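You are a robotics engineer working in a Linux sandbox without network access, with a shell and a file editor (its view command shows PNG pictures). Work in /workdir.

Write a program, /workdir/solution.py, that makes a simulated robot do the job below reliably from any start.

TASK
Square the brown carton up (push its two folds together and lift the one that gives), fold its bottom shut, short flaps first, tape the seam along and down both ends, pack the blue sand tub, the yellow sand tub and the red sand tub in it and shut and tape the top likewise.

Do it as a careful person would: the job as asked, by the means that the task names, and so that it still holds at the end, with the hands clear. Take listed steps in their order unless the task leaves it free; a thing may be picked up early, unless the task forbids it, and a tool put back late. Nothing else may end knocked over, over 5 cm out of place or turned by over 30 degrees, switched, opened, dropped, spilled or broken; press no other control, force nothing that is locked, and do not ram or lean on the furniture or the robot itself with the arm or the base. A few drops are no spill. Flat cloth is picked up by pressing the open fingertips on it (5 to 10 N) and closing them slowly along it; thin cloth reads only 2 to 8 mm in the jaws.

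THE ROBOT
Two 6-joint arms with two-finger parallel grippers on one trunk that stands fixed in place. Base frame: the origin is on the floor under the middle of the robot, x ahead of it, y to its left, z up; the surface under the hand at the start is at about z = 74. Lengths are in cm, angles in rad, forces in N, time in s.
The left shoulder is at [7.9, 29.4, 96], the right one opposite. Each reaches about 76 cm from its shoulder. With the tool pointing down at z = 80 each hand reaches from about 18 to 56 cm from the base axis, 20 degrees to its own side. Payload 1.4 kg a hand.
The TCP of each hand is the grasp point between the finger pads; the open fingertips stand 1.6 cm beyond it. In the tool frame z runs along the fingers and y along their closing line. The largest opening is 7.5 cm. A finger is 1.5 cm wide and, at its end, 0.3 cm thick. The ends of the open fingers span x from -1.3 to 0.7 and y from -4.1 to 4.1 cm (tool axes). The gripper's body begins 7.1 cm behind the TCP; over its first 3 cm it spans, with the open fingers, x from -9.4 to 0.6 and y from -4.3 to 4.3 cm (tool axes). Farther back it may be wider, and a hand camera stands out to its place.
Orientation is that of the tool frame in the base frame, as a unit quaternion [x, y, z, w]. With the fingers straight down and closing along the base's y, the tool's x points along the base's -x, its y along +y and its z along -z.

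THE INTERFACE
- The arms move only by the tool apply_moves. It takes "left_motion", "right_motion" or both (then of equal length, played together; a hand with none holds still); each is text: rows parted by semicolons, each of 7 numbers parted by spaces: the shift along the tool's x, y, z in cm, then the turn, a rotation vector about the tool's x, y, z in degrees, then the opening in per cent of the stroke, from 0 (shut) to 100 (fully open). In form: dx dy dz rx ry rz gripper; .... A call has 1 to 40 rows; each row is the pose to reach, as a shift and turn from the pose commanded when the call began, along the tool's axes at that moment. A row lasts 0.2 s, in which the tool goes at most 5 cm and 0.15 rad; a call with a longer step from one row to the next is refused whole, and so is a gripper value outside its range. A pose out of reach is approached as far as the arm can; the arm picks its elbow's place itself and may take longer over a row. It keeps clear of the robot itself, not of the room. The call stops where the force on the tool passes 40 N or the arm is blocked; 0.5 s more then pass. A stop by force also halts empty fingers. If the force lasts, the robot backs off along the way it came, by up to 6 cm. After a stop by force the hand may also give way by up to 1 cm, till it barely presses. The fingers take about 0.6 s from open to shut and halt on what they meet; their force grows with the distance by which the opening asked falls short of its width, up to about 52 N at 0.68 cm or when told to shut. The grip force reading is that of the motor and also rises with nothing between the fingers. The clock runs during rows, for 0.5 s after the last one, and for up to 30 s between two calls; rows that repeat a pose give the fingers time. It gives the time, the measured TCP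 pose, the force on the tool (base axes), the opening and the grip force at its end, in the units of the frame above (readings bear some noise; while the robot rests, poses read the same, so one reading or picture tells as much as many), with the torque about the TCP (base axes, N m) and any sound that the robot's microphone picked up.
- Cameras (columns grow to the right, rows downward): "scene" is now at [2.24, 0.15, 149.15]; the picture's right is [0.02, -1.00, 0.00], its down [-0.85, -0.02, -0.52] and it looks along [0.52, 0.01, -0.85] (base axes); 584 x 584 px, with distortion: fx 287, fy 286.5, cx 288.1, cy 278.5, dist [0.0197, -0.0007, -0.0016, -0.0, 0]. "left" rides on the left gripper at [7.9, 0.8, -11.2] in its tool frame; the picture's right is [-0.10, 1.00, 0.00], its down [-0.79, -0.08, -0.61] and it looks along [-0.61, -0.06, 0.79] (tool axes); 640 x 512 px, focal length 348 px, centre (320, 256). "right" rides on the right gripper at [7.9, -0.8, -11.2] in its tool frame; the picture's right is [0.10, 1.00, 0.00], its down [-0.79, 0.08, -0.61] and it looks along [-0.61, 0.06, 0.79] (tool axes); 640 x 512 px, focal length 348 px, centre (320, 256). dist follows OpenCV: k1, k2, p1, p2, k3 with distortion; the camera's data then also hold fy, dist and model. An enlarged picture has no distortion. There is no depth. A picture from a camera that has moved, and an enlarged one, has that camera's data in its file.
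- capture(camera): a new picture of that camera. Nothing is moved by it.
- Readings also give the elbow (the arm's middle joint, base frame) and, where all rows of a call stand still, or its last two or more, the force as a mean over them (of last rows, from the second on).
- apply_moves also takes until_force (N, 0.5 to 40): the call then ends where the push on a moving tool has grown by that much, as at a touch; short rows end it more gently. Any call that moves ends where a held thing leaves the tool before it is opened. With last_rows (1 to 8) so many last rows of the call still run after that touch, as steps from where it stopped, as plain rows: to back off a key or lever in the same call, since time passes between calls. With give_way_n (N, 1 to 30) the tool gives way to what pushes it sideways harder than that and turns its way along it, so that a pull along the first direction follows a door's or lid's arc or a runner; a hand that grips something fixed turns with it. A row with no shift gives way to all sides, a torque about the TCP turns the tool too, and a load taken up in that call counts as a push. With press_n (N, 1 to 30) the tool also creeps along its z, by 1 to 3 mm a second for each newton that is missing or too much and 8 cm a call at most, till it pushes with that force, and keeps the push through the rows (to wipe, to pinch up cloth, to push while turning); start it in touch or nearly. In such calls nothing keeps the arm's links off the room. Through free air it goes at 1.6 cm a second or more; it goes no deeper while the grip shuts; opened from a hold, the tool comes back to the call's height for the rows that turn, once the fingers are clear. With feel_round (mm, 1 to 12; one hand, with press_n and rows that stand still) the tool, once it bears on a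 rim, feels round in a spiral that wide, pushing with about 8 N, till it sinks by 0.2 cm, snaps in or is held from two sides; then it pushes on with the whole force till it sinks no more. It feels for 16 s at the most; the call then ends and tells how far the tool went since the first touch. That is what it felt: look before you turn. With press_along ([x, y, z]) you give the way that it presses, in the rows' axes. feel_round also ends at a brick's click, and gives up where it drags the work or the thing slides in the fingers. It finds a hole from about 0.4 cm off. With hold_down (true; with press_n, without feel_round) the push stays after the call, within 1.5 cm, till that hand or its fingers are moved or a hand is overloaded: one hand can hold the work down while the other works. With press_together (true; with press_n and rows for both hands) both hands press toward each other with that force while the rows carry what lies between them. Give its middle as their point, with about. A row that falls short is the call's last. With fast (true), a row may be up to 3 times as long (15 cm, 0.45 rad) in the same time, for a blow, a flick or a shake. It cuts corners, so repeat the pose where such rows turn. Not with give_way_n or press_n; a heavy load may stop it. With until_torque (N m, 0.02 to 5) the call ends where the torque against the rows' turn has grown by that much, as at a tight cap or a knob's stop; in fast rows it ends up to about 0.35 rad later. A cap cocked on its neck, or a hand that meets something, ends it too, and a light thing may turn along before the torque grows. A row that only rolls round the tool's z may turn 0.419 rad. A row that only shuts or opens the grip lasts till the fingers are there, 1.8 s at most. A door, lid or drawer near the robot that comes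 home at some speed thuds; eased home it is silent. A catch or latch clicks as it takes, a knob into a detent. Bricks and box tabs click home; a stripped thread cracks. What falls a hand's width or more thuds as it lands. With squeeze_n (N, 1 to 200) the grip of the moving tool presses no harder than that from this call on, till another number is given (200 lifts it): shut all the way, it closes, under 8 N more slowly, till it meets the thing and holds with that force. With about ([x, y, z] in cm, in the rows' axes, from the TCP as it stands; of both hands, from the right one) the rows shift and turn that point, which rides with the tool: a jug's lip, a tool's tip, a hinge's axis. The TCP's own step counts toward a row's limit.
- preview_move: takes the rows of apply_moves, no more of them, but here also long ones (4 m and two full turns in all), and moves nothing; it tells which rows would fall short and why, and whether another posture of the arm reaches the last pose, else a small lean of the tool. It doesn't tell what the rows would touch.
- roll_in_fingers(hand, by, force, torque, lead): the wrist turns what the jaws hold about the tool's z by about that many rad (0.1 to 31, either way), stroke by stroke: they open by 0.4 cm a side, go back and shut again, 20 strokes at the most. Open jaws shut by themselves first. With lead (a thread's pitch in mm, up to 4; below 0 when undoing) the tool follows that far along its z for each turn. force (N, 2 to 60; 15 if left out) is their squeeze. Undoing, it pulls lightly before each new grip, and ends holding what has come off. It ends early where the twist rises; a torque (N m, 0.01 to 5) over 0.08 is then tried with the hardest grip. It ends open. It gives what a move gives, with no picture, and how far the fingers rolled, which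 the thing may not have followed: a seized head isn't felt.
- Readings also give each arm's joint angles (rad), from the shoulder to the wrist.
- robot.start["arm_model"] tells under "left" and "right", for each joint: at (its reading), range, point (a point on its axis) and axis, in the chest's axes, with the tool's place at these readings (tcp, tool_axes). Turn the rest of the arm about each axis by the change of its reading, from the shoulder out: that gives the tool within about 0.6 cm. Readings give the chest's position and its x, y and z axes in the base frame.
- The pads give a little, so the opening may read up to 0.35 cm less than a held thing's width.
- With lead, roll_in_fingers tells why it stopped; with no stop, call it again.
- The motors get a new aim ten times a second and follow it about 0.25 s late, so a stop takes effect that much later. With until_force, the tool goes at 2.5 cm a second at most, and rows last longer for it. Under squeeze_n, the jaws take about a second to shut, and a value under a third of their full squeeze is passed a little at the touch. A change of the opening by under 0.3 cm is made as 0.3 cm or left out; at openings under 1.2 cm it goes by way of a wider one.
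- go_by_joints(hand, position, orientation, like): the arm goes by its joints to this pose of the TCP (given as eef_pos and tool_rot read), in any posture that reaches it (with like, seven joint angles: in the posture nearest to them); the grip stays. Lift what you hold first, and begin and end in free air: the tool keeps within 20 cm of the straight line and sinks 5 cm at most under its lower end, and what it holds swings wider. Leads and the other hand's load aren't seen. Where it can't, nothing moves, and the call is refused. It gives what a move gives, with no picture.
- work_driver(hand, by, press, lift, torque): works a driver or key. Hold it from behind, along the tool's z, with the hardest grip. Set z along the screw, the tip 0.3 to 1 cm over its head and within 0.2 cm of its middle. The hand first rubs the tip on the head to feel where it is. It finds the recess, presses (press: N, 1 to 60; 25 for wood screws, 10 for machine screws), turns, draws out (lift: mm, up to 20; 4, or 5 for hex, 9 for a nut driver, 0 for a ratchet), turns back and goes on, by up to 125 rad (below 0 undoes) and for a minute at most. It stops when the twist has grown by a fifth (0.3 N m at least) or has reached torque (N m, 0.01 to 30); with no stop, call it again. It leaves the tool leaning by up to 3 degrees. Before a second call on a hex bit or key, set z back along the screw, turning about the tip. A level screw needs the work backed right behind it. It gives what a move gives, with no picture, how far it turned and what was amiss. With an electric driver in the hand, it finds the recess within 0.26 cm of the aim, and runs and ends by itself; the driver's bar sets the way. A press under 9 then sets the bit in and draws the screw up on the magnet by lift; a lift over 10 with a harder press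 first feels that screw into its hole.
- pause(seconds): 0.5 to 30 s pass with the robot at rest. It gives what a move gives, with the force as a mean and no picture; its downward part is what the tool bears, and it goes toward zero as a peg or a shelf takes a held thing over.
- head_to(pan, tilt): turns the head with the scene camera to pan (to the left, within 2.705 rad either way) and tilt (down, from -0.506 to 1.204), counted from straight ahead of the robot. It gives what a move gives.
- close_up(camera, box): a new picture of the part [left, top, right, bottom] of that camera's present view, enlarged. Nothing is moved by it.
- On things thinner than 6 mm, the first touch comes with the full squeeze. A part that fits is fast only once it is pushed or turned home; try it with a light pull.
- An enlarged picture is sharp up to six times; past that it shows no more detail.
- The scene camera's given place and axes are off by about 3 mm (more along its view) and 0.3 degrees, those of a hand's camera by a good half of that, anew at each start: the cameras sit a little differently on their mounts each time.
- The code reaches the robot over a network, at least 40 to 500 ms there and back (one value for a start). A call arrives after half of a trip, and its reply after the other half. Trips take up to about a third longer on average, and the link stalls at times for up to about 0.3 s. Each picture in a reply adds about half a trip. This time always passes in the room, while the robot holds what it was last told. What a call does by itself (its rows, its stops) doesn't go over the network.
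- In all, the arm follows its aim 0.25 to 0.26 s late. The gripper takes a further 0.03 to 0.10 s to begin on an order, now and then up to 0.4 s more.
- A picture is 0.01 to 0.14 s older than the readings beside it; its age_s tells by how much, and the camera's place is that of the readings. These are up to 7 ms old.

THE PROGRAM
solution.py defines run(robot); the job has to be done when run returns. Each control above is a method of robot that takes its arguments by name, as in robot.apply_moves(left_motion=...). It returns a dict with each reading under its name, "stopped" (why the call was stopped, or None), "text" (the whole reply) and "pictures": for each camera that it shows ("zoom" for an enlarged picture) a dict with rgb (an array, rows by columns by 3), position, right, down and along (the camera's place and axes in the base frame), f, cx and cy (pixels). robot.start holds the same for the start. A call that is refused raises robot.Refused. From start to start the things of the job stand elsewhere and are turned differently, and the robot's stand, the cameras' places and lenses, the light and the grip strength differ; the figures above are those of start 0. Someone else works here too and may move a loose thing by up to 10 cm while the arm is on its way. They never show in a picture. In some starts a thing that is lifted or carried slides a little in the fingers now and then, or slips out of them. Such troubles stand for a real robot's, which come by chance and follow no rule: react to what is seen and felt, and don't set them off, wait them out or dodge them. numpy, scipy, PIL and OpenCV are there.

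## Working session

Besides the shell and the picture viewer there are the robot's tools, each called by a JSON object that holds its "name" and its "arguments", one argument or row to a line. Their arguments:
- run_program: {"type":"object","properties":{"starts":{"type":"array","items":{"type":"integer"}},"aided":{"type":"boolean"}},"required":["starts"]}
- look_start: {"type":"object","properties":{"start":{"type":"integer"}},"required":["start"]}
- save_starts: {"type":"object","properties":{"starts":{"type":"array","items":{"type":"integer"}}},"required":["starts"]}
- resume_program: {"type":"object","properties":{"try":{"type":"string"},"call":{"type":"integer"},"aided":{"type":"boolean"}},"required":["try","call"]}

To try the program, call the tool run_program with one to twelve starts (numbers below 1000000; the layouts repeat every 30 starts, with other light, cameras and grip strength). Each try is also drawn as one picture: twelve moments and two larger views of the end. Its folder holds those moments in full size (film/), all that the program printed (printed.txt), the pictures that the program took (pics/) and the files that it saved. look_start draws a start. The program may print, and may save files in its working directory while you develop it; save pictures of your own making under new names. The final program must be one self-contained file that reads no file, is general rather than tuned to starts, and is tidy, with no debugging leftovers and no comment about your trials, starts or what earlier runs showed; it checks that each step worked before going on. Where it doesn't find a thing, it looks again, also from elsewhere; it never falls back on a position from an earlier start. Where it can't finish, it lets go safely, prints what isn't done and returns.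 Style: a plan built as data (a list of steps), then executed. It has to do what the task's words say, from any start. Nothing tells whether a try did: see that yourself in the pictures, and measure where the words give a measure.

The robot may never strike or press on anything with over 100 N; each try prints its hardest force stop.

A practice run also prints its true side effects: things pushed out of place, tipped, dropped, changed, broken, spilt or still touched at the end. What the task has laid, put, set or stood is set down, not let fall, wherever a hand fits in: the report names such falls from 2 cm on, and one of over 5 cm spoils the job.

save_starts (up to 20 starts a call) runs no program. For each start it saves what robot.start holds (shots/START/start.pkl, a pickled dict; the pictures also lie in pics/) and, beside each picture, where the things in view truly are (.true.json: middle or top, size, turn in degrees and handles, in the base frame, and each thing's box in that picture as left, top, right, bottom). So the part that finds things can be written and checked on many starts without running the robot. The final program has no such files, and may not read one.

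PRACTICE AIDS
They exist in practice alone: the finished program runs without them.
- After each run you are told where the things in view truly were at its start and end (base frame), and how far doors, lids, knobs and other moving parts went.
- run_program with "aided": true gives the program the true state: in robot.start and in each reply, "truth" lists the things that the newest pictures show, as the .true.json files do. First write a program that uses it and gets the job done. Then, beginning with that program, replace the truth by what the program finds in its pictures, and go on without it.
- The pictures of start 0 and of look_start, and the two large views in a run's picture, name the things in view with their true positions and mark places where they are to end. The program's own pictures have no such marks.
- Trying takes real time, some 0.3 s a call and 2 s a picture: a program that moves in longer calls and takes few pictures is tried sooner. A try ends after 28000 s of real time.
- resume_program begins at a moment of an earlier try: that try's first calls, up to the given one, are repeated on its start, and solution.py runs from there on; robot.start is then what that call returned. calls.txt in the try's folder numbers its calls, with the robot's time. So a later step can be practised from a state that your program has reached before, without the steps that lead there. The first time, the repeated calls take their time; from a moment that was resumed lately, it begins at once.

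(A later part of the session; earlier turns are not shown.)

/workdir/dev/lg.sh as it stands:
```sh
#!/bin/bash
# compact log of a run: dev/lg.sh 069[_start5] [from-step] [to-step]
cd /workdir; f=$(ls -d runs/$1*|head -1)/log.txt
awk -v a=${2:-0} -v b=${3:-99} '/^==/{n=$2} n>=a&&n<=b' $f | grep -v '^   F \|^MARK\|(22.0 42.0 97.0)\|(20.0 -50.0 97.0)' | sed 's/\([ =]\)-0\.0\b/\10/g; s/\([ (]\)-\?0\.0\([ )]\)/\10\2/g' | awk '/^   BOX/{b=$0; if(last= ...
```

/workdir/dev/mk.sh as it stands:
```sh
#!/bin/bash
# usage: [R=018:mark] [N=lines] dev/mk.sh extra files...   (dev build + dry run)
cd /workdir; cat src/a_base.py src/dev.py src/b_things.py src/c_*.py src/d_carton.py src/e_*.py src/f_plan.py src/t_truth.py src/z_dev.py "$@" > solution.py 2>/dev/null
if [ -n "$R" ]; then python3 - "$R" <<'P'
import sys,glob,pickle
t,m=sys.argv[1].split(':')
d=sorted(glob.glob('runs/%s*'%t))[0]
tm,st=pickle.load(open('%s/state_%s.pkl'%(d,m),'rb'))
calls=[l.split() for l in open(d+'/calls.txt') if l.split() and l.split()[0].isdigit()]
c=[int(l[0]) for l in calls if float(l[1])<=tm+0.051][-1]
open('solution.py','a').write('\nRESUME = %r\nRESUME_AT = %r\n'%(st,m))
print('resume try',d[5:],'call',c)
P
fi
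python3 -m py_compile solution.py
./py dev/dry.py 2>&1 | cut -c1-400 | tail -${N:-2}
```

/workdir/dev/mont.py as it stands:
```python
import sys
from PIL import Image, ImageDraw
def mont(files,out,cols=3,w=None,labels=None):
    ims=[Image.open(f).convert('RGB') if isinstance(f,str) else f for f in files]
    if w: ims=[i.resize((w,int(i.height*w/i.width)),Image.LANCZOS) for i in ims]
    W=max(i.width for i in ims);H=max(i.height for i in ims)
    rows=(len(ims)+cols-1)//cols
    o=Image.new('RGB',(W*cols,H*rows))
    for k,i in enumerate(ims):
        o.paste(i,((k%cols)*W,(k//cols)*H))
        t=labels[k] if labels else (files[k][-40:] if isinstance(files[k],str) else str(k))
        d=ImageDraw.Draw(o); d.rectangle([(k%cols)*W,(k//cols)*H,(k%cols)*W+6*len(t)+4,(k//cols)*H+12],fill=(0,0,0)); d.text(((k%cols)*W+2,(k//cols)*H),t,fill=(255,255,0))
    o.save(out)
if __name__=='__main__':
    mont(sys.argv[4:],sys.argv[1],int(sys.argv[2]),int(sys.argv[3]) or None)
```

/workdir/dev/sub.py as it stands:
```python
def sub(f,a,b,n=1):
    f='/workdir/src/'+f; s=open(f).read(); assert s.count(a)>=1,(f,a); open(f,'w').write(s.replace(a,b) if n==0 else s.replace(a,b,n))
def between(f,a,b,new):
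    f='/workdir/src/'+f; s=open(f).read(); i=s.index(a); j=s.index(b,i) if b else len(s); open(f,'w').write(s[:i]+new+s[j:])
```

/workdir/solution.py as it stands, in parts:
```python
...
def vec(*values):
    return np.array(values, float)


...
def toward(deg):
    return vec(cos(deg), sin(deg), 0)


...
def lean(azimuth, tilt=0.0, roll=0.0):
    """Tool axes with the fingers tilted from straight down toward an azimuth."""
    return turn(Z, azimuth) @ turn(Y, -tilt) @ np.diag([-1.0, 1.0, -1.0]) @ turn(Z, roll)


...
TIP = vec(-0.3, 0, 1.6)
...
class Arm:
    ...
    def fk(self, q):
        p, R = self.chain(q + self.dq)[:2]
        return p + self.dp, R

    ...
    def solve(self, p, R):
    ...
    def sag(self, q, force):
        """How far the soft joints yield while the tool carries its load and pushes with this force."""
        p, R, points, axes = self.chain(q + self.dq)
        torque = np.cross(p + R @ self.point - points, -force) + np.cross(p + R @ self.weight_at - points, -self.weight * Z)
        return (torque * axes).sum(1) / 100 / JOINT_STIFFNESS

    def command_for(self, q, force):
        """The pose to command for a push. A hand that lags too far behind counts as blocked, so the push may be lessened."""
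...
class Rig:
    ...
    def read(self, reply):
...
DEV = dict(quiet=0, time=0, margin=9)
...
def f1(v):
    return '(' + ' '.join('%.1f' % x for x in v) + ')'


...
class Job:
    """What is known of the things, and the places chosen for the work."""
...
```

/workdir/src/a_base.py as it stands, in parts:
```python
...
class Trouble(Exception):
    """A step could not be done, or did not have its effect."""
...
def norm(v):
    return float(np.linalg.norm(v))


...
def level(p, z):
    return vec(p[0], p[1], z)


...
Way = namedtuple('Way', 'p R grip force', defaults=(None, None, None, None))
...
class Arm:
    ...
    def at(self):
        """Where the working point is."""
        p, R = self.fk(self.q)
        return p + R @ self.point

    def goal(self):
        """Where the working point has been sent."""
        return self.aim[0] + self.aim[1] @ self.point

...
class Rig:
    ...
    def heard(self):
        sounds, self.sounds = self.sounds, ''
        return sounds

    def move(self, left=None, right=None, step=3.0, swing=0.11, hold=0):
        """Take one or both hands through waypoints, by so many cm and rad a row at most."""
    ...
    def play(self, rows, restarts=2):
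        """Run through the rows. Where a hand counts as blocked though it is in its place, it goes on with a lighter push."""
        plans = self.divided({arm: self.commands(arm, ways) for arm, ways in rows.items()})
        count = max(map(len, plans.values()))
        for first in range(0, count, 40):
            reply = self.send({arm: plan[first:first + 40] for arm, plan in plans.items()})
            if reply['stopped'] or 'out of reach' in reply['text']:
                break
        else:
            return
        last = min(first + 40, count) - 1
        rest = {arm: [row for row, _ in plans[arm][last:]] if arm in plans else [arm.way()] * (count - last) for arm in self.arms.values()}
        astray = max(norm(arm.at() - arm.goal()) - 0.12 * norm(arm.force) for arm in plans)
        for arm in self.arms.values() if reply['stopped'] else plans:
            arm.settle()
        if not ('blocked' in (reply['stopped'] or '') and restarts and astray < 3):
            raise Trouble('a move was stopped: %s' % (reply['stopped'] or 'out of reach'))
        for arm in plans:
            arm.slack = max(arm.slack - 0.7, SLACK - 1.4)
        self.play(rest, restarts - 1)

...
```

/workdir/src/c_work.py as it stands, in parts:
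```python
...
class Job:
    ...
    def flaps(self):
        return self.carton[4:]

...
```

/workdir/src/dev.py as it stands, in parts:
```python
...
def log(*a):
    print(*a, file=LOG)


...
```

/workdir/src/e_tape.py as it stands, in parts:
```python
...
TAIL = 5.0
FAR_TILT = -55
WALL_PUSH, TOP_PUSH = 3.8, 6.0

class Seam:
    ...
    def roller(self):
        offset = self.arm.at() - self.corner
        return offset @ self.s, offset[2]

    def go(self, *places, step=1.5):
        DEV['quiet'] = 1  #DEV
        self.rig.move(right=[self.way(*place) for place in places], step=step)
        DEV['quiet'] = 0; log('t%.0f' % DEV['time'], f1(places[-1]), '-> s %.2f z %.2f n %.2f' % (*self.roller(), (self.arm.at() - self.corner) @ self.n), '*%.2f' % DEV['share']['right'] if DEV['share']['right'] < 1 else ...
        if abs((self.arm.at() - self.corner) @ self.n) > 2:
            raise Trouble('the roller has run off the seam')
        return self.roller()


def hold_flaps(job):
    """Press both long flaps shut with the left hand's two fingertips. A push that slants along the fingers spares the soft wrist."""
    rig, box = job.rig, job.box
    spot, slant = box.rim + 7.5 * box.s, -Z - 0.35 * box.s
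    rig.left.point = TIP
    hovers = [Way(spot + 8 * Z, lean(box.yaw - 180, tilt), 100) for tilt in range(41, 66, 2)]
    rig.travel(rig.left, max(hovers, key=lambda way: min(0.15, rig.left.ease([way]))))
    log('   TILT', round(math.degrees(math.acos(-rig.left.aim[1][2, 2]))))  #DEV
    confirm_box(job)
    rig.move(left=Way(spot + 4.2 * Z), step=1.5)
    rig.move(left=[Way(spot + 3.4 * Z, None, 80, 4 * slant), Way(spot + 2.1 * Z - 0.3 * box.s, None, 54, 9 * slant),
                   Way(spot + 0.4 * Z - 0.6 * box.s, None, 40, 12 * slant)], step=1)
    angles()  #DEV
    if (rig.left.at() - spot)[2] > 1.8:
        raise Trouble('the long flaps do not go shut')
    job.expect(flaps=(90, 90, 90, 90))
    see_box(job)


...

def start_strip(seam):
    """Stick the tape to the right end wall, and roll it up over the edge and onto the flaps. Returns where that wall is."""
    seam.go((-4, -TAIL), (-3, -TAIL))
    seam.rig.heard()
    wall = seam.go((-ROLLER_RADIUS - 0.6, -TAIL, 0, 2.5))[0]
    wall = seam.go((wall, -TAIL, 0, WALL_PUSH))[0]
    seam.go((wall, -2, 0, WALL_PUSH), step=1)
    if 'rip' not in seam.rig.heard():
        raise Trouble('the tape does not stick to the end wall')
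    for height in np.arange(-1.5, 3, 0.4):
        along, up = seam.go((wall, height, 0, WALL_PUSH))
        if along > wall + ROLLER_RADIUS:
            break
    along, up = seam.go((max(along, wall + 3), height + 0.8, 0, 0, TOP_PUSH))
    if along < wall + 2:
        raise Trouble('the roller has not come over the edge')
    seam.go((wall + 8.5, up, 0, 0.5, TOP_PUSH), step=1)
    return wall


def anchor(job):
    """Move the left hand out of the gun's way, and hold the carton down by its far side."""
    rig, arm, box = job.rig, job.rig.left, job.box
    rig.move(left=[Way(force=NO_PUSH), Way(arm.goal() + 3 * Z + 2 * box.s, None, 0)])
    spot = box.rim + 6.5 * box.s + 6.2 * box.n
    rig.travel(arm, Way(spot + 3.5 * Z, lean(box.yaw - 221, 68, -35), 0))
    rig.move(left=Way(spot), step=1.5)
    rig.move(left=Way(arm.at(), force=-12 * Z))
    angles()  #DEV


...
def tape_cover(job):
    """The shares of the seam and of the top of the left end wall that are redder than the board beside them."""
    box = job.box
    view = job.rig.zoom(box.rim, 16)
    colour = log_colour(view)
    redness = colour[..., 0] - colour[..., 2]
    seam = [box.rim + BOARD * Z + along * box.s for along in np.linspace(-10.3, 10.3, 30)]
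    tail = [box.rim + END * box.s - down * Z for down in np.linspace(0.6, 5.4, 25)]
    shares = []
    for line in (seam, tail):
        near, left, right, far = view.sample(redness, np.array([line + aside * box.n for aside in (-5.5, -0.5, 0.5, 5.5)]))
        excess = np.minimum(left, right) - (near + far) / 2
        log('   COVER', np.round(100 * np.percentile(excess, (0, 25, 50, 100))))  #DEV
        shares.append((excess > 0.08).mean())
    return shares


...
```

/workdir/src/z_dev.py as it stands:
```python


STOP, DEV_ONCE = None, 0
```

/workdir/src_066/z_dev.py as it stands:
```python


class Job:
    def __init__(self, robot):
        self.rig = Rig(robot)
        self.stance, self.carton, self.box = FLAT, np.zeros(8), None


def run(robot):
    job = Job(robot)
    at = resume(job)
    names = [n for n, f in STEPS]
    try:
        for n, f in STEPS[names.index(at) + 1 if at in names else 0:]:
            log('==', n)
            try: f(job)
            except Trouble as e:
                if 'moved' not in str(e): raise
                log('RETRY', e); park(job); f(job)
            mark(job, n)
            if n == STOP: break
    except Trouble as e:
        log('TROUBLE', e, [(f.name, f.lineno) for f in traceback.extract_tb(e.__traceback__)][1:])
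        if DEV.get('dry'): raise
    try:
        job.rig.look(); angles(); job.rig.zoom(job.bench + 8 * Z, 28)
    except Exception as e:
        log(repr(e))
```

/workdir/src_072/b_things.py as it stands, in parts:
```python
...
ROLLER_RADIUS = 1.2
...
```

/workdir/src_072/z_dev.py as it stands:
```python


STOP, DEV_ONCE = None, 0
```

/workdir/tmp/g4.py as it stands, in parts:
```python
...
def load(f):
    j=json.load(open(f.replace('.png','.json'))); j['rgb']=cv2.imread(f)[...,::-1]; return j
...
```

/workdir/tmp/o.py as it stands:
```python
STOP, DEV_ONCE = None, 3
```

```bash
cd /workdir && W=200 dev/lg.sh 088_start20 12 12 | grep -v 'r (.*w[0-9]' | cut -c1-190 | head -48; echo; W=250 dev/lg.sh 088_start17 12 12 | grep -v '^t[0-9]* (' | cut -c1-250 | head -60
```

```text
== 12 tape the bottom
   GUN 54.6 -44.6 yaw 53.6 misfit 0.16
   SEEN red tape gun (53.2 -48.2) err (0.6 -0.8) 0.6
   HAND gun [11 10 10 11 11 10 10 10  9] (0.2 0.1 0.1 0.2 0.2 0.1 0.1 0.1 0)
t569 l (46.9 -15.0 99.7) e(-0.1 0.2 -0.1) w7.5 
   TILT 45
   CONFIRM (-0.1 0 0.2 -0.4) misfit 0.08 gain 0.00
t571 l (46.9 -15.0 95.9) e(0.1 -0.1 0.5) w7.5 
t574 l (47.3 -15.4 92.1) e(0.6 -1.0 0.3) F(2.7 -3.2 -12.0)lag 9.8*1.00 w3.0 
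   ANG Bbf=90 Btf=1 Bw=92 fbf=90 ftf=0 lbf=90 ltf=0 lw=88 rbf=90 rtf=0 rw=88 [45.7, -25.3, 86.6] -49.0 90
   BOX bottom up (52.0 -20.7 130.9 88.2 90.0 90.0 90.0 90.0) misfit 0.04 err (0.3 -0.2 0) yaw 0.1 skew 88
   ANG Bbf=90 Btf=1 Bw=92 fbf=90 ftf=0 lbf=90 ltf=0 lw=88 rbf=90 rtf=0 rw=88 [45.7, -25.3, 86.6] -49.0 90
   ROLLER (-1.3 -0.3 -0.1) misfit 0.10
   GUN true-model s 0.6 n -0.2 z -0.3 82.0 92
t585 (-3.0 -5.0) -> s -3.00 z -4.95 n 0.05  
t586 (-1.8 -5.0 0 2.5) -> s -1.47 z -5.00 n -0.05  
t587 (-1.5 -5.0 0 3.8) -> s -1.28 z -5.08 n -0.18  rip
t589 (-1.3 -2.0 0 3.8) -> s -0.99 z -1.75 n -0.11  
t589 (-1.3 -1.5 0 3.8) -> s -0.85 z -1.28 n -0.13  
t590 (-1.3 -1.1 0 3.8) -> s -0.82 z -0.92 n -0.12  
t591 (-1.3 -0.7 0 3.8) -> s -0.75 z -0.64 n -0.12  
t592 (-1.3 -0.3 0 3.8) -> s -0.45 z 0.16 n -0.01  
t593 (-1.3 0.1 0 3.8) -> s 1.14 z 1.09 n 0.30  snap, rip
t595 (1.7 0.9 0 0.0 6.0) -> s 3.54 z 0.83 n -0.19  rip
t596 (7.2 0.8 0 0.5 6.0) -> s 6.93 z 0.85 n 0.03  rip
t599 l (46.0 -13.9 95.1) e(0.1 -0.2 -0.1) w0.0 
t602 l (52.4 -11.7 95.2) e(0.1 -0.1 0.4) w0.0 
t603 l (52.4 -11.7 91.7) e(0 0.0 1.0) w0.0 
t605 l (52.4 -11.7 92.7) e(0 0.1 -0.4) F(0 0.0 -12.0)lag 8.6*0.90 w0.0 
   ANG Bbf=90 Btf=1 Bw=92 fbf=90 ftf=0 lbf=90 ltf=0 lw=88 rbf=90 rtf=0 rw=88 [45.8, -24.9, 86.6] -47.0 90
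t606 (11.2 0.8 -18.3 0.3 6.0) -> s 11.32 z 0.88 n 0.02  rip
t608 (15.4 0.9 -36.7 0.3 6.0) -> s 15.51 z 0.83 n 0.12  rip
t610 (19.6 0.8 -55.0 0.3 6.0) -> s 19.62 z 0.69 n -0.05  rip
   ANG Bbf=90 Btf=1 Bw=92 fbf=90 ftf=0 lbf=90 ltf=0 lw=88 rbf=90 rtf=0 rw=88 [45.8, -24.9, 86.6] -47.0 90
   GUN true-model s 0.8 n 0 z 0.1 -49.0 89
t611 (20.1 0.7 -55.0 0 4.5) -> s 19.82 z 0.77 n -0.13  
t612 (20.6 0.7 -55.0 0 4.5) -> s 20.25 z 0.73 n -0.20  
t613 (21.1 0.7 -55.0 0 4.5) -> s 20.71 z 0.75 n -0.28  
t614 (21.6 0.7 -55.0 0 4.5) -> s 21.20 z 0.77 n -0.31  
t614 (22.1 0.7 -55.0 0 4.5) -> s 21.63 z 0.79 n -0.30  rip
t615 (22.6 0.7 -55.0 0 4.5) -> s 22.25 z 0.75 n -0.30  
t616 (23.1 0.7 -55.0 0 4.5) -> s 24.07 z -1.00 n -0.28  
t618 (24.1 -1.7 -55.0 -2.0 1.5) -> s 23.72 z -2.28 n -0.57  
t619 (23.7 -1.7 -55.0 -3.8 1.0) -> s 23.48 z -2.25 n -0.67  rip
t620 (23.5 -5.2 -55.0 -3.8) -> s 23.54 z -4.70 n 0.07  rip
   ANG Bbf=90 Btf=1 Bw=92 fbf=90 ftf=0 lbf=90 ltf=0 lw=88 rbf=90 rtf=0 rw=88 [45.8, -24.9, 86.6] -47.0 90
   GUN true-model s 1.3 n 0.2 z 0 -48.0 90
t622 (23.5 -5.2 -46.0 -3.8) -> s 23.47 z -5.04 n 0.27  

== 12 tape the bottom
   GUN 54.2 -46.7 yaw 50.6 misfit 0.23
   SEEN red tape gun (52.5 -50.2) err (-0.1 -0.2) 0.6
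t663 r (48.4 -57.8 83.4) e(-0.1 -0.1 0.1) w6.0 
   HAND gun [10 10 10 10 10 10  9  9  8] (-0.3 -0.3 -0.3 -0.3 -0.3 -0.3 -0.4 -0.4 -0.4)
t666 r (49.8 -56.6 76.6) e(-0.1 -0.2 0.2) w6.0 
t668 r (49.8 -56.6 76.6) e(-0.1 -0.1 0.1) w2.2 
t670 r (49.8 -56.6 80.6) e(0 0.2 -0.1) w2.2 
t677 l (45.8 -17.2 99.7) e(0 0.1 0.3) w7.5 
   TILT 49
   CONFIRM (-0.1 0 0 -0.6) misfit 0.07 gain 0.00
t680 l (45.8 -17.2 95.9) e(0 -0.1 0.6) w7.5 
t684 l (46.2 -17.6 92.1) e(1.6 -2.1 4.0) F(2.9 -3.0 -12.0)lag 12.7*0.70 w3.0 stopped in row 11 (left hand): the arm was blocked (hand on something outside); the commanded pose is now the measured one
TROUBLE a move was stopped: stopped in row 11 (left hand): the arm was blocked (hand on something outside); the commanded pose is now the measured one [('tape', 2073), ('hold_flaps', 1974), ('move', 358), ('play', 443)]
   BENT 0
   ANG Bbf=65 Btf=1 Bw=91 fbf=60 ftf=0 lbf=88 ltf=0 lw=89 rbf=91 rtf=0 rw=89 [45.4, -27.9, 86.6] -46.0 90
t686 l (46.7 -18.6 100.3) e(-0.7 0.7 -3.0) w3.0 
t688 l (45.8 -17.7 102.4) e(-0.5 0.7 -2.7) w3.0 
   RENEW left (0.2 0.1 0) 
t697 r (49.5 -56.4 81.6) e(-0.3 0.3 -0.9) w2.2 
   RENEW right (0 0.1 -0.2) 
t700 r (49.5 -56.4 77.1) e(0.2 -0.1 0.5) w2.2 
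t704 r (49.5 -56.6 76.5) e(0 -0.1 0.2) w6.0 
t706 r (48.4 -57.8 83.4) e(-0.1 0.1 -0.4) w6.0 
   BOX bottom up (50.8 -22.1 131.7 88.7 44.0 44.0 88.0 88.0) misfit 0.04 err (-0.1 0 0.0) yaw 0.3 skew 88
   ANG Bbf=47 Btf=1 Bw=92 fbf=46 ftf=0 lbf=88 ltf=0 lw=88 rbf=90 rtf=0 rw=88 [45.0, -27.0, 86.6] -48.0 90
   COVER [-80.  -8.  -6.  -1.]
   COVER [-1.  0.  0.  1.]
   BOX bottom up (50.8 -22.1 131.7 88.7 44.0 44.0 90.0 90.0) misfit 0.06 err (-0.1 0 0.0) yaw 0.3 skew 88
   ANG Bbf=47 Btf=1 Bw=92 fbf=46 ftf=0 lbf=88 ltf=0 lw=88 rbf=90 rtf=0 rw=88 [45.0, -27.0, 86.6] -48.0 90
FAILED 12 tape the bottom
== 12 tape the bottom
   GUN 54.1 -46.5 yaw 50.9 misfit 0.24
   SEEN red tape gun (52.5 -50.1) err (0 -0.2) 0.9
t733 r (48.4 -57.7 83.4) e(-0.1 -0.1 0.1) w6.0 
   HAND gun [10 11 11 10 10 10 11  9  9] (-0.3 -0.4 -0.4 -0.3 -0.3 -0.3 -0.4 -0.4 -0.4)
t735 r (49.8 -56.6 76.6) e(0.1 -0.1 0.3) w6.0 
t737 r (49.8 -56.6 76.6) e(0 -0.1 0.4) w2.2 
t739 r (49.8 -56.6 80.6) e(0.2 0.1 -0.2) w2.2 
t746 l (45.9 -16.5 99.7) e(-0.2 0.2 0) w7.5 
   TILT 47
   CONFIRM (0 0.1 0.1 -0.8) misfit 0.07 gain 0.00
t749 l (45.9 -16.5 95.9) e(0.1 -0.2 1.2) w7.5 
t753 l (46.3 -16.9 92.1) e(1.6 -2.2 3.3) F(2.8 -3.1 -12.0)lag 12.7*0.80 w3.0 stopped in row 11 (left hand): the arm was blocked (hand on something outside); the commanded pose is now the measured one
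t754 l (46.3 -16.9 92.1) e(0.2 0 0.4) F(2.8 -3.1 -12.0)lag 7.8*0.65 w3.0 r (49.8 -56.6 80.6) e(-0.2 0 -0.6) w2.2 
   ANG Bbf=90 Btf=2 Bw=92 fbf=90 ftf=0 lbf=90 ltf=0 lw=88 rbf=90 rtf=0 rw=88 [45.2, -27.0, 86.6] -48.0 90
   BOX bottom up (50.9 -22.0 131.7 88.9 90.0 90.0 90.0 90.0) misfit 0.03 err (-0.2 0.1 0) yaw 0.3 skew 88
   ANG Bbf=90 Btf=2 Bw=92 fbf=90 ftf=0 lbf=90 ltf=0 lw=88 rbf=90 rtf=0 rw=88 [45.2, -27.0, 86.6] -48.0 90
t763 r (62.1 -34.6 90.0) e(0.1 -0.1 -0.2) w2.2 
   RENEW right (0.2 0 0) 
   ROLLER (-1.7 -0.3 0.2) misfit 0.10
   GUN true-model s 0.3 n -0.1 z 0 68.0 91
t788 l (44.9 -15.4 95.1) e(-0.7 1.0 -2.4) w0.0 
t791 l (51.2 -13.0 95.2) e(-1.1 1.5 -3.5) w0.0 
   RENEW left (0.3 0 1.3) 
t794 l (51.2 -13.0 91.7) e(0.3 -0.1 1.1) w0.0 
t796 l (51.5 -13.1 92.8) e(-0.1 0.1 -0.7) F(0 0.0 -12.0)lag 6.8*0.70 w0.0 
   ANG Bbf=90 Btf=2 Bw=91 fbf=90 ftf=1 lbf=90 ltf=0 lw=89 rbf=90 rtf=0 rw=89 [45.2, -26.9, 86.6] -48.0 90
   ANG Bbf=90 Btf=2 Bw=91 fbf=90 ftf=1 lbf=90 ltf=0 lw=89 rbf=90 rtf=0 rw=89 [45.2, -26.9, 86.6] -48.0 90
   GUN true-model s 0.7 n 0.1 z 0.1 -49.0 89
```

```bash
cd /workdir && grep -n ' 68[0-9]\.\| 75[0-5]\.' runs/088_start17/calls.txt | cut -c1-260; ls runs/088_start17/pics | grep png | sed -n '/^29[0-9]\|^30[0-9]/p' | tr '\n' ' '; grep -h 'F(.* -12.0)lag' runs/08[18]_start*/log.txt | grep -v 'F(0.0\|F(-0.0' | cut -c1-100
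```

```text
262:262 680.0 s apply_moves
263:263 683.7 s apply_moves
264:264 684.1 s close_up
265:265 686.2 s apply_moves
266:266 687.6 s apply_moves
302:302 752.7 s apply_moves
303:303 754.4 s apply_moves
304:304 754.8 s capture
305:305 755.5 s close_up
290_zoom.png 291_scene.png 292_zoom.png 294_right.png 299_zoom.png 302_zoom.png t587 l (43.1 -15.7 92.1) e(-0.0 0.1 0.2) F(2.9 -3.1 -12.0)lag 8.4*1.00 w3.0 
t1229 l (43.3 -16.7 84.8) e(-0.2 0.2 0.1) F(2.8 -3.2 -12.0)lag 8.2*1.00 w3.0 
t578 l (42.9 -15.3 92.1) e(0.0 -0.2 0.1) F(3.0 -3.0 -12.0)lag 7.6*1.00 w3.0 
t725 l (43.6 -14.3 92.1) e(-0.2 0.5 0.0) F(2.8 -3.1 -12.0)lag 7.2*1.00 w3.0 
t1312 l (42.9 -16.8 84.8) e(0.0 0.1 -0.1) F(2.7 -3.2 -12.0)lag 7.4*1.00 w3.0 
t634 l (43.2 -10.6 92.1) e(-0.0 -0.1 0.1) F(2.9 -3.0 -12.0)lag 6.3*1.00 w3.0 
t1308 l (43.1 -12.1 84.8) e(-0.2 -0.0 -0.1) F(2.7 -3.2 -12.0)lag 6.1*1.00 w3.0 
t1431 l (43.0 -12.0 84.8) e(-0.9 1.0 -0.1) F(2.7 -3.2 -12.0)lag 5.6*1.00 w3.0 
t684 l (46.2 -17.6 92.1) e(1.6 -2.1 4.0) F(2.9 -3.0 -12.0)lag 12.7*0.70 w3.0 stopped in row 11 (left
t753 l (46.3 -16.9 92.1) e(1.6 -2.2 3.3) F(2.8 -3.1 -12.0)lag 12.7*0.80 w3.0 stopped in row 11 (left
t754 l (46.3 -16.9 92.1) e(0.2 -0.0 0.4) F(2.8 -3.1 -12.0)lag 7.8*0.65 w3.0 r (49.8 -56.6 80.6) e(-0
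t896 l (46.4 -16.9 92.1) e(0.5 -0.6 0.6) F(2.9 -3.0 -12.0)lag 8.2*0.65 w3.0 
t574 l (47.3 -15.4 92.1) e(0.6 -1.0 0.3) F(2.7 -3.2 -12.0)lag 9.8*1.00 w3.0 
t578 l (43.3 -10.2 92.1) e(-0.1 -0.1 0.3) F(2.9 -3.1 -12.0)lag 7.7*1.00 w2.9 
t1172 l (43.1 -11.7 84.8) e(0.1 -0.2 0.2) F(2.7 -3.2 -12.0)lag 7.7*1.00 w3.0 
t661 l (43.0 -16.0 92.1) e(-0.1 -0.1 0.3) F(2.9 -3.0 -12.0)lag 8.4*1.00 w2.9 
t1350 l (43.1 -17.6 84.8) e(-0.1 0.0 0.1) F(2.8 -3.1 -12.0)lag 8.4*1.00 w3.0 
```

```bash
cd /workdir && ./py dev/mont.py tmp/m.png 2 760 runs/088_start17/pics/299_zoom.png runs/088_start17/pics/302_zoom.png; cat > tmp/g5.py <<'E'
import sys,json,numpy as np,cv2,glob,pickle,os
g={'__name__':'lib'}; exec(open('/workdir/solution.py').read(),g); globals().update({k:v for k,v in g.items() if k!='__name__'})
class R:
    start=pickle.load(open('/workdir/shots/5/start.pkl','rb'))
for d,p,tilt in (('088_start17',vec(46.2,-17.6,92.1),49),('088_start20',vec(47.3,-15.4,92.1),45),('088_start9',vec(43.0,-16,92.1),41)):
    job=Job(R); arm=job.rig.left
    st=pickle.loads(pickle.load(open('/workdir/runs/%s/state_11.pkl'%d,'rb'))[1])
    arm.dq,arm.dp=st['arms']['left']['dq'],st['arms']['left']['dp']
    s=toward(131)
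    for t in (tilt,tilt+6,tilt+12):
      Rr=lean(131-180,t)
      q=arm.solve(p-Rr@TIP,Rr)[0]
      for sl in (0.35,0.6):
        F=12*(-Z-sl*s)
        c=arm.command_for(q,F)
        print(d,t,sl,np.round(q,2),'cmd',np.round(q-arm.sag(q,F),2),'share',round(DEV['share']['left'],2),f1(c[0]-arm.fk(q)[0]))
E
./py tmp/g5.py
```

```text
088_start17 49 0.35 [ 0.83  0.88  0.96  0.55  1.5  -0.04] cmd [ 0.83  0.97  1.01  0.66  1.5  -0.04] share 0.7 (-1.0 3.4 -7.4)
088_start17 49 0.6 [ 0.83  0.88  0.96  0.55  1.5  -0.04] cmd [ 0.83  0.97  1.    0.6   1.5  -0.04] share 1.0 (-1.0 3.3 -8.8)
088_start17 55 0.35 [ 0.83  0.79  1.2   0.3   1.5  -0.04] cmd [ 0.83  0.88  1.25  0.45  1.5  -0.04] share 0.55 (-0.6 3.0 -6.9)
088_start17 55 0.6 [ 0.83  0.79  1.2   0.3   1.5  -0.04] cmd [ 0.83  0.88  1.24  0.39  1.5  -0.04] share 0.9 (-1.1 3.5 -9.0)
088_start17 61 0.35 [ 0.82  0.74  1.37  0.07  1.5  -0.03] cmd [ 0.83  0.83  1.43  0.25  1.5  -0.03] share 0.45 (-0.2 2.6 -6.6)
088_start17 61 0.6 [ 0.82  0.74  1.37  0.07  1.5  -0.03] cmd [ 0.83  0.83  1.42  0.2   1.5  -0.03] share 0.65 (-0.5 2.9 -7.8)
088_start20 45 0.35 [ 0.83  0.86  0.95  0.6   1.56 -0.04] cmd [ 0.83  0.94  1.    0.69  1.56 -0.04] share 1.0 (-2.4 3.1 -8.1)
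088_start20 45 0.6 [ 0.83  0.86  0.95  0.6   1.56 -0.04] cmd [ 0.83  0.94  1.    0.63  1.56 -0.04] share 1.0 (-1.3 1.8 -7.3)
088_start20 51 0.35 [ 0.82  0.75  1.2   0.35  1.55 -0.04] cmd [ 0.82  0.84  1.25  0.48  1.56 -0.04] share 0.9 (-2.5 3.2 -8.1)
088_start20 51 0.6 [ 0.82  0.75  1.2   0.35  1.55 -0.04] cmd [ 0.83  0.84  1.24  0.42  1.55 -0.04] share 1.0 (-1.9 2.5 -8.0)
088_start20 57 0.35 [ 0.82  0.69  1.39  0.12  1.55 -0.03] cmd [ 0.82  0.78  1.44  0.28  1.55 -0.03] share 0.75 (-2.2 2.9 -7.6)
088_start20 57 0.6 [ 0.82  0.69  1.39  0.12  1.55 -0.03] cmd [ 0.82  0.78  1.43  0.23  1.55 -0.03] share 1.0 (-2.4 3.0 -8.8)
088_start9 41 0.35 [0.88 0.78 1.05 0.65 1.57 0.04] cmd [0.88 0.86 1.09 0.72 1.57 0.04] share 1.0 (-1.8 3.6 -7.1)
088_start9 41 0.6 [0.88 0.78 1.05 0.65 1.57 0.04] cmd [0.88 0.86 1.08 0.66 1.57 0.04] share 1.0 (-0.6 2.2 -6.2)
088_start9 47 0.35 [0.88 0.68 1.27 0.41 1.58 0.04] cmd [0.88 0.77 1.32 0.52 1.58 0.04] share 1.0 (-2.3 4.2 -7.8)
088_start9 47 0.6 [0.88 0.68 1.27 0.41 1.58 0.04] cmd [0.88 0.77 1.31 0.46 1.58 0.04] share 1.0 (-1.2 2.9 -6.9)
088_start9 53 0.35 [0.88 0.62 1.46 0.19 1.58 0.04] cmd [0.88 0.7  1.51 0.33 1.58 0.04] share 0.9 (-2.3 4.2 -7.9)
088_start9 53 0.6 [0.88 0.62 1.46 0.19 1.58 0.04] cmd [0.88 0.7  1.5  0.27 1.58 0.04] share 1.0 (-1.6 3.4 -7.7)
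```

View /workdir/tmp/m.png

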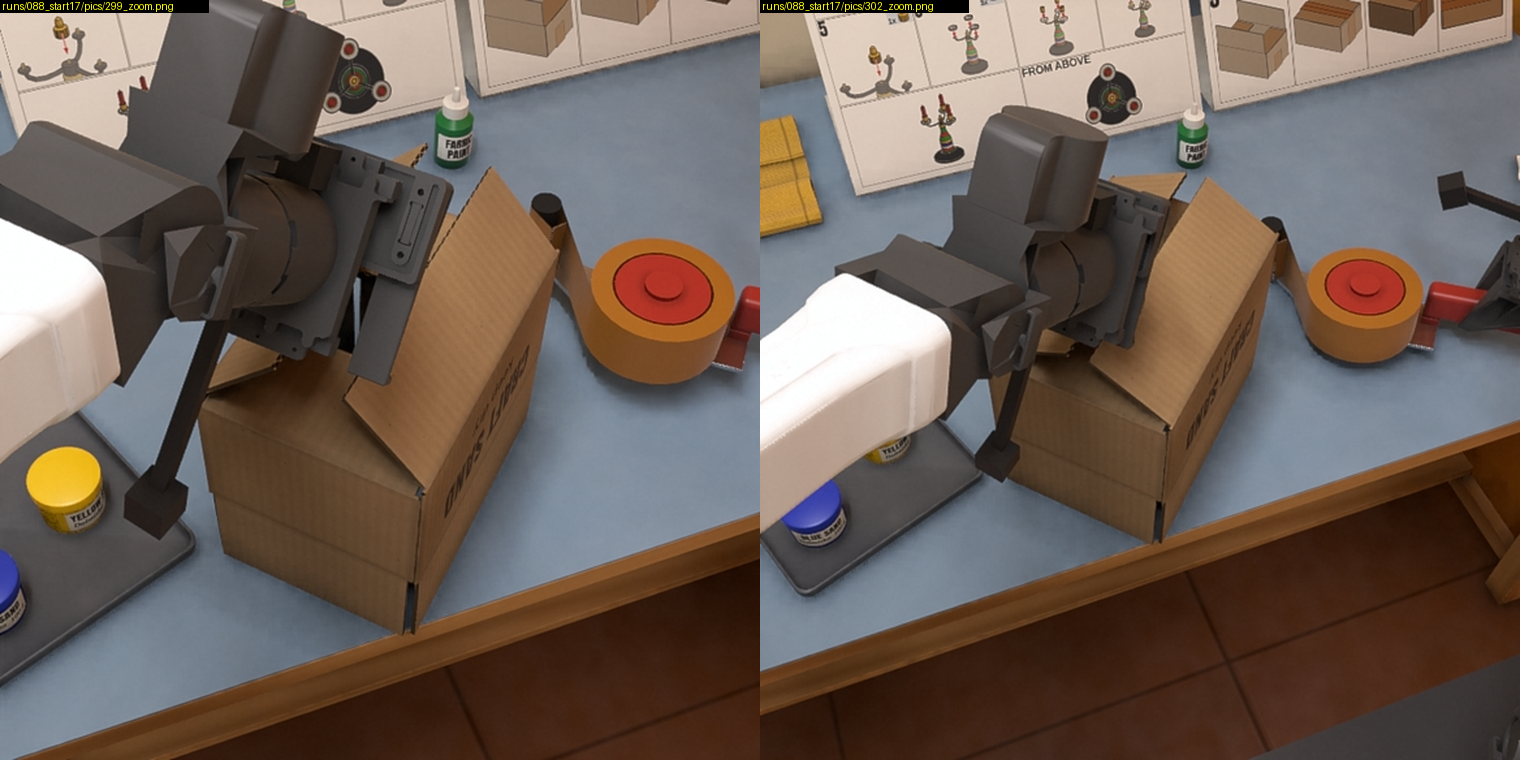

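```bash
cd /workdir && cat > tmp/e.py <<'E'
from sub import *
sub('a_base.py','- 0.12 * norm(arm.force)','- 0.35 * norm(arm.force)')
sub('e_tape.py','WALL_PUSH, TOP_PUSH = 3.8, 6.0','WALL_PUSH, TOP_PUSH = 4.0, 6.0')
sub('e_tape.py','''        raise Trouble('the long flaps do not go shut')
''','''        raise Trouble('the long flaps do not go shut')
    rig.move(left=Way(level(rig.left.at(), rig.left.goal()[2])))
''')
between('e_tape.py','def start_strip(','def anchor(','''def start_strip(seam):
    """Stick the tape to the right end wall, and roll it up over the edge and onto the flaps. Returns where that wall is.

    The push is eased at the edge, or the roller would leap so far that the tape tears.
    """
    seam.go((-4, -TAIL), (-3, -TAIL))
    seam.rig.heard()
    wall = seam.go((-ROLLER_RADIUS - 0.6, -TAIL, 0, 2.5))[0]
    for height in (-TAIL, -3.4, -2.0, -1.1):
        wall = seam.go((wall, height, 0, WALL_PUSH), step=1)[0]
        if wall > 1:
            raise Trouble('the end wall gives way')
    if 'rip' not in seam.rig.heard():
        raise Trouble('the tape does not stick to the end wall')
    seam.go((wall, -1.1, 0, 1), (wall, 1, 0, 1), (wall + 3, 1.2), step=1)
    along, up = seam.go((wall + 3, 0.5, 0, 0.5, TOP_PUSH))
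    if along < wall + 1.3:
        raise Trouble('the roller has not come over the edge')
    seam.go((wall + 8.5, up, 0, 0.5, TOP_PUSH), step=1)
    seam.confirm_tape()
    return seam.roller()[0] * 0 + min(wall, -ROLLER_RADIUS + 9)


''')
sub('e_tape.py','return seam.roller()[0] * 0 + min(wall, -ROLLER_RADIUS + 9)','return wall')
sub('e_tape.py','''        return self.roller()


def hold_flaps''','''        return self.roller()

    def confirm_tape(self):
        if 'snap' in self.rig.heard():
            raise Trouble('the tape has torn')


def hold_flaps''')
sub('e_tape.py','''    rig.heard()
    for tilt in (-46, -41, -38, -35):
        seam.go((wall, low, tilt, -WALL_PUSH))
''','''    seam.confirm_tape()
    for tilt in (-46, -41, -38, -35):
        seam.go((wall, low, tilt, -2.5))
''')
sub('e_tape.py','for line in (seam, tail):','for line, least in ((seam, 0.08), (tail, 0.045)):')
sub('e_tape.py','(excess > 0.08).mean()','(excess > least).mean()')
E
PYTHONPATH=dev ./py tmp/e.py && echo "STOP, DEV_ONCE = 12, 2" > tmp/x.py && R=088_start20:11 dev/mk.sh tmp/x.py; grep -h COVER runs/08[018]_start*/log.txt | awk 'NR%2==0' | sort | uniq | tr -s ' ' | tr '\n' ';'
```

```text
resume try 088_start20 call 247
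t5 r (49.5 -56.1 83.4) e(0.0 0.0 -0.0) w6.0 
DRY FAIL AttributeError("'Col' object has no attribute 'reddish'") [('run', 2223), ('attempt', 2202), ('tape', 2085), ('h', 95), ('take_gun', 1880)]
 COVER [ -2. 70. 72. 105.]; COVER [ 7. 9. 10. 14.]; COVER [ 7. 9. 10. 18.]; COVER [-2. 1. 4. 31.]; COVER [-2. -1. 0. 5.]; COVER [-2. -1. -0. 4.]; COVER [-2. -1. -1. 0.]; COVER [-2. -1. -1. 2.]; COVER [-2. 69. 71. 74.]; COVER [-2. 71. 72. 76.]; COVER [-3. -1. -0. 6.]; COVER [-3. -2. -0. 4.]; COVER [-4. -3. -2. -0.]; COVER [-5. -2. -2. -0.]; COVER [-74. -9. -6. 1.]; COVER [-80. -8. -6. -1.]; COVER [-89. -12. -6. -2.]; COVER [-89. -14. -7. -1.]; COVER [-90. -16. -7. -2.]; COVER [11. 14. 16. 20.]; COVER [16. 20. 24. 41.]; COVER [22. 25. 26. 37.]; COVER [22. 26. 29. 40.]; COVER [24. 27. 31. 41.]; COVER [30. 32. 36. 42.]; COVER [34. 38. 40. 61.]; COVER [43. 47. 50. 60.]; COVER [66. 70. 71. 83.]; COVER [67. 71. 73. 79.]; COVER [67. 71. 73. 82.]; COVER [68. 70. 71. 77.]; COVER [68. 70. 71. 78.]; COVER [68. 71. 73. 79.]; COVER [69. 70. 71. 74.]; COVER [69. 70. 71. 75.]; COVER [69. 70. 71. 76.]; COVER [69. 70. 71. 78.]; COVER [69. 70. 72. 83.]; COVER [69. 71. 71. 77.]; RECOVER a move was stopped: out of reach;
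```

```bash
cd /workdir && grep -n 'Col' -A3 dev/dry.py | head -20; grep -n 'find_lid' dev/dry.py; sed -i 's/(tail, 0.045)/(tail, 0.055)/' src/e_tape.py
```

```text
89:class Col:
90-    def __init__(s,v,t): s.red=s.blue=s.yellow=s.light=np.zeros((9,9))
91-g['View'].sample=lambda s,im,P:np.tile((np.abs(np.arange(41)-20)<6)*1.,(9,1))
92-def widths(f,hand,w):
--
100:g.update(see_table=see_table,see_tray=see_tray,see_box=see_box,see_gun=see_gun,see_tub=see_tub,confirm_box=lambda job:0,see_roller=see_roller,Colours=Col,fit_arm=lambda *a:9,
101:  find_lid=lambda v,m,z,x,y:vec(np.mean(x),np.mean(y),z),angles=lambda:0,mark=mark,glance=lambda *a:(g['DEV']['rig'].scene,Col(0,0),0),
102-  pinch_board=widths(g['pinch_board'],None,.2),take_tub=widths(g['take_tub'],None,5),take_gun=widths(g['take_gun'],'right',2.2))
103-g['PLAN'][:]=[st._replace(check=None) for st in g['PLAN']]
104-if not os.environ.get('CAL'): g['PLAN'][1:3]=[st._replace(action=cal if NOISE else lambda *a:0) for st in g['PLAN'][1:3]]
101:  find_lid=lambda v,m,z,x,y:vec(np.mean(x),np.mean(y),z),angles=lambda:0,mark=mark,glance=lambda *a:(g['DEV']['rig'].scene,Col(0,0),0),
```

```bash
cd /workdir && sed -i 's/s.red=s.blue/s.reddish=s.red=s.blue/; s/find_lid=lambda v,m,z,x,y/find_lid=lambda v,c,m,h,z,x,y/' dev/dry.py && R=088_start20:11 dev/mk.sh tmp/x.py
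```

```text
resume try 088_start20 call 247
   BENT
DRY FAIL RuntimeError(Trouble('the tape has torn')) [('run', 2223), ('attempt', 2205), ('dev_trouble', 606)]
```

```bash
cd /workdir && grep -n 'snap' dev/dry.py
```

```text
86:g['Rig'].feel=feel; g['Rig'].heard=lambda s:'rip snap'
```

```bash
cd /workdir && sed -i "s/g\['Rig'\].heard=lambda s:'rip snap'/g['Rig'].heard=lambda s:'rip snap'; g['Seam'].confirm_tape=lambda s:0/" dev/dry.py && R=088_start20:11 dev/mk.sh tmp/x.py
```

```text
resume try 088_start20 call 247
   margin 0.12 
DRY OK arms gap 3.2 time 94 cpu 1.6
```

{"name": "resume_program", "arguments": {
  "try": "088_start20",
  "call": 247,
  "aided": true
}}

```text
start 20: the program ran to its end; ended at 661 s after 66 calls; force stops 0; side effects: none; picture: runs/089_start20/film.png
truly, at the start (base frame, cm): brown carton middle [52.1, -20.2, 74.2], turned -73.0 degrees; blue sand tub middle [49.9, 13.5, 76.5], turned -109.0 degrees; brown carton inside top [47.9, -21.5, 81.8], turned -73.0 degrees; yellow sand tub middle [52.6, 4.1, 76.5], turned -72.0 degrees; red sand tub middle [58.8, 11.7, 76.5], turned -103.0 degrees; brown carton left bottom flap middle [43.0, -19.4, 74.8], turned to 0.0 degrees (shut 90.0, open 0.0); brown carton front bottom flap middle [43.7, -22.8, 74.2], turned to 0.0 degrees (shut 90.0, open 0.0); brown carton left wall middle [51.1, -16.8, 74.8], turned to 2.0 degrees (shut 90.0, open 0.0); brown carton back bottom flap middle [48.1, -37.2, 75.1], turned to 0.0 degrees (shut 90.0, open 0.0); brown carton left top flap middle [59.2, -14.3, 74.8], turned to 0.0 degrees (shut 90.0, open 0.0); brown carton back wall middle [56.6, -34.5, 75.1], turned to 178.0 degrees (shut 90.0, open 0.0); brown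 carton front top flap middle [60.6, -17.6, 74.2], turned to 0.0 degrees (shut 90.0, open 0.0); brown carton back top flap middle [65.1, -31.9, 75.1], turned to 0.0 degrees (shut 90.0, open 0.0); folded yellow t-shirt middle [56.8, 35.8, 77.1], turned -89.0 degrees; order tray middle [53.8, 8.7, 74.6], turned -91.0 degrees; folded yellow t-shirt middle [57.9, 35.1, 75.0], turned -91.0 degrees
truly, at the end (base frame, cm): brown carton middle [45.4, -24.7, 86.6], turned -47.0 degrees; blue sand tub middle [49.9, 13.5, 76.5], turned -109.0 degrees; brown carton inside top [51.0, -19.4, 91.1], turned -47.0 degrees; yellow sand tub middle [52.6, 4.1, 76.5], turned -72.0 degrees; red sand tub middle [58.8, 11.7, 76.5], turned -103.0 degrees; brown carton front bottom flap middle [48.2, -22.1, 91.7], turned to 90.3 degrees (shut 90.0, open 0.0); red tape gun middle [52.6, -47.5, 76.9], turned 54.0 degrees; brown carton front top flap middle [45.5, -24.6, 77.8], turned to 0.7 degrees (shut 90.0, open 0.0); folded yellow t-shirt middle [56.8, 35.8, 77.1], turned -89.0 degrees; folded yellow t-shirt middle [57.9, 35.1, 75.0], turned -91.0 degrees; brown carton left bottom flap middle [46.1, -14.2, 91.3], turned to 90.0 degrees (shut 90.0, open 0.0); brown carton right bottom flap middle [56.3, -24.9, 91.3], turned to 90.0 degrees (shut 90.0, open 0.0)
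truly, parts that move: brown carton left bottom flap turns from 90 (shut) to 0 (open) degrees: 0 at the start, 0 to 142.7 on the way, 90 at the end; brown carton front bottom flap turns from 90 (shut) to 0 (open) degrees: 0 at the start, -34.6 to 90.3 on the way, 90.3 at the end; brown carton left wall turns from 90 (shut) to 0 (open) degrees: 2 at the start, 2 to 135 on the way, 88.4 at the end; brown carton back bottom flap turns from 90 (shut) to 0 (open) degrees: 0 at the start, -20.3 to 90.3 on the way, 90.3 at the end; brown carton left top flap turns from 90 (shut) to 0 (open) degrees: 0 at the start, 0 to 0 on the way, 0 at the end; brown carton back wall turns from 90 (shut) to 0 (open) degrees: 178 at the start, 45 to 178 on the way, 91.6 at the end; brown carton front top flap turns from 90 (shut) to 0 (open) degrees: 0 at the start, -1.2 to 3.5 on the way, 0.7 at the end; brown carton back top flap turns from 90 (shut) to 0 (open) degrees: 0 at the start, 0 to 4.9 on the way, 1.3 at the end
```

```bash
cd /workdir && W=150 dev/lg.sh 089 12 12 | grep -v 'r (.*w[0-9]\|BOX\|GUN' | sed 's/ANG.*\[/ANG [/' | cut -c1-110; R=088_start17:11 dev/mk.sh tmp/x.py
```

```text
== 12 tape the bottom
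   SEEN red tape gun (53.1 -48.2) err (0.5 -0.8) 1.0
   HAND gun [13 12 12 12 11 11 11 11 11] (0.6 0.5 0.5 0.5 0.2 0.2 0.2 0.2 0.2)
t569 l (47.0 -15.0 99.7) e(0 0.2 0.1) w7.5 
   TILT 45
   CONFIRM (-0.1 0 0.3 -0.2) misfit 0.07 gain 0.00
t571 l (47.0 -15.0 95.9) e(0 0.0 0.4) w7.5 
t574 l (47.4 -15.4 92.1) e(0.6 -0.9 0.3) F(2.7 -3.2 -12.0)lag 9.8*1.00 w3.0 
   ANG [45.8, -25.4, 86.6] -49.0 90
t575 l (48.0 -16.3 92.1) e(0.6 -1.0 0.3) F(2.7 -3.2 -12.0)lag 9.9*1.00 w3.0 
   ANG [45.8, -25.4, 86.6] -49.0 90
   ROLLER (-0.8 -0.2 0.2) misfit 0.11
t587 (-3.0 -5.0) -> s -3.10 z -5.06 n -0.13  
t588 (-1.8 -5.0 0 2.5) -> s -1.52 z -5.02 n -0.23  
t589 (-1.5 -5.0 0 4.0) -> s -0.87 z -4.98 n -0.09  rip
t590 (-0.9 -3.4 0 4.0) -> s -0.77 z -3.94 n -0.20  
t591 (-0.8 -2.0 0 4.0) -> s -0.72 z -2.15 n -0.06  rip
t592 (-0.7 -1.1 0 4.0) -> s -0.23 z -1.20 n -0.01  rip
t595 (2.8 1.2) -> s 2.51 z 1.21 n 0.18  
t596 (2.8 0.5 0 0.5 6.0) -> s 2.84 z 0.87 n 0.12  rip
t598 (8.3 0.9 0 0.5 6.0) -> s 7.78 z 0.87 n 0.14  rip
t600 l (46.7 -14.8 95.1) e(0.1 -0.1 -0.4) w0.0 
t603 l (52.3 -11.8 95.2) e(0.1 0.4 -0.2) w0.0 
t604 l (52.3 -11.8 91.7) e(0.2 0.2 1.0) w0.0 
t606 l (52.6 -11.6 92.7) e(0 0.2 -0.4) F(0 0.0 -12.0)lag 8.6*0.90 w0.0 
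   ANG [45.4, -24.6, 86.6] -47.0 90
t608 (12.2 0.9 -18.3 0.3 6.0) -> s 12.25 z 0.89 n 0.06  rip
t610 (16.4 0.9 -36.7 0.3 6.0) -> s 16.41 z 0.83 n 0.03  rip
t611 (20.7 0.8 -55.0 0.3 6.0) -> s 20.73 z 0.66 n 0.01  rip
   ANG [45.4, -24.6, 86.6] -47.0 90
t613 (21.2 0.7 -55.0 0 4.5) -> s 20.87 z 0.72 n -0.01  
t613 (21.7 0.7 -55.0 0 4.5) -> s 21.32 z 0.73 n -0.07  
t614 (22.2 0.7 -55.0 0 4.5) -> s 21.74 z 0.74 n -0.18  
t615 (22.7 0.7 -55.0 0 4.5) -> s 22.19 z 0.74 n -0.25  rip
t616 (23.2 0.7 -55.0 0 4.5) -> s 22.81 z 0.75 n -0.28  
t617 (23.7 0.7 -55.0 0 4.5) -> s 23.19 z 0.70 n -0.22  
t618 (24.2 0.7 -55.0 0 4.5) -> s 24.90 z -1.93 n -0.96  
t619 (24.9 -1.7 -55.0 -2.0 1.5) -> s 24.39 z -2.24 n -0.72  
t620 (24.4 -1.7 -55.0 -4.0 1.0) -> s 24.07 z -2.15 n -0.51  rip
t622 (24.1 -5.2 -55.0 -4.0) -> s 24.15 z -4.95 n 0.17  rip
   ANG [45.4, -24.6, 86.6] -47.0 90
t623 (24.1 -5.2 -46.0 -2.5) -> s 24.12 z -4.97 n 0.35  
t624 (24.1 -5.2 -41.0 -2.5) -> s 24.23 z -5.18 n 0.53  snap
t625 (25.6 -5.2 -46.0) -> s 25.65 z -5.33 n -0.23  
t628 l (54.8 -9.7 95.7) e(-0.1 0 -0.4) w0.0 
t637 (27.1 2.7 -46.0) -> s 26.93 z 2.49 n 0.07  
   ANG [45.4, -24.7, 86.6] -47.0 90
   COVER [68. 69. 71. 74.]
   COVER [21. 22. 23. 31.]
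   BENT 2.2 l (54.6 -8.1 96.0) [0.44, 1.2, 0.42, 0.7, 0.6, -0.02]
resume try 088_start17 call 355
   margin 0.12 
DRY OK arms gap 3.2 time 93 cpu 1.6
```

```bash
cd /workdir && cat > tmp/e.py <<'E'
from sub import *
sub('e_tape.py','''    rig.move(left=Way(level(rig.left.at(), rig.left.goal()[2])))
''','')
E
PYTHONPATH=dev ./py tmp/e.py && dev/mk.sh tmp/o.py; cat > dev/sum.sh <<'E'
#!/bin/bash
# summary of a run: dev/sum.sh 090
cd /workdir; for d in runs/$1_start*; do echo "## ${d#runs/}: last $(grep '^MARK' $d/log.txt | tail -1)"; grep '^TROUBLE\|^FAILED\|RECOVER\|SEARCH\|stopped\|snap, rip\|NO WAY' $d/log.txt | sed 's/; the commanded pose is now the measured one//' | cut -c1-${W:-200}; done
E
chmod +x dev/sum.sh
```

```text
The carton is packed and taped.
DRY OK arms gap 1.7 time 898 cpu 21.7
```

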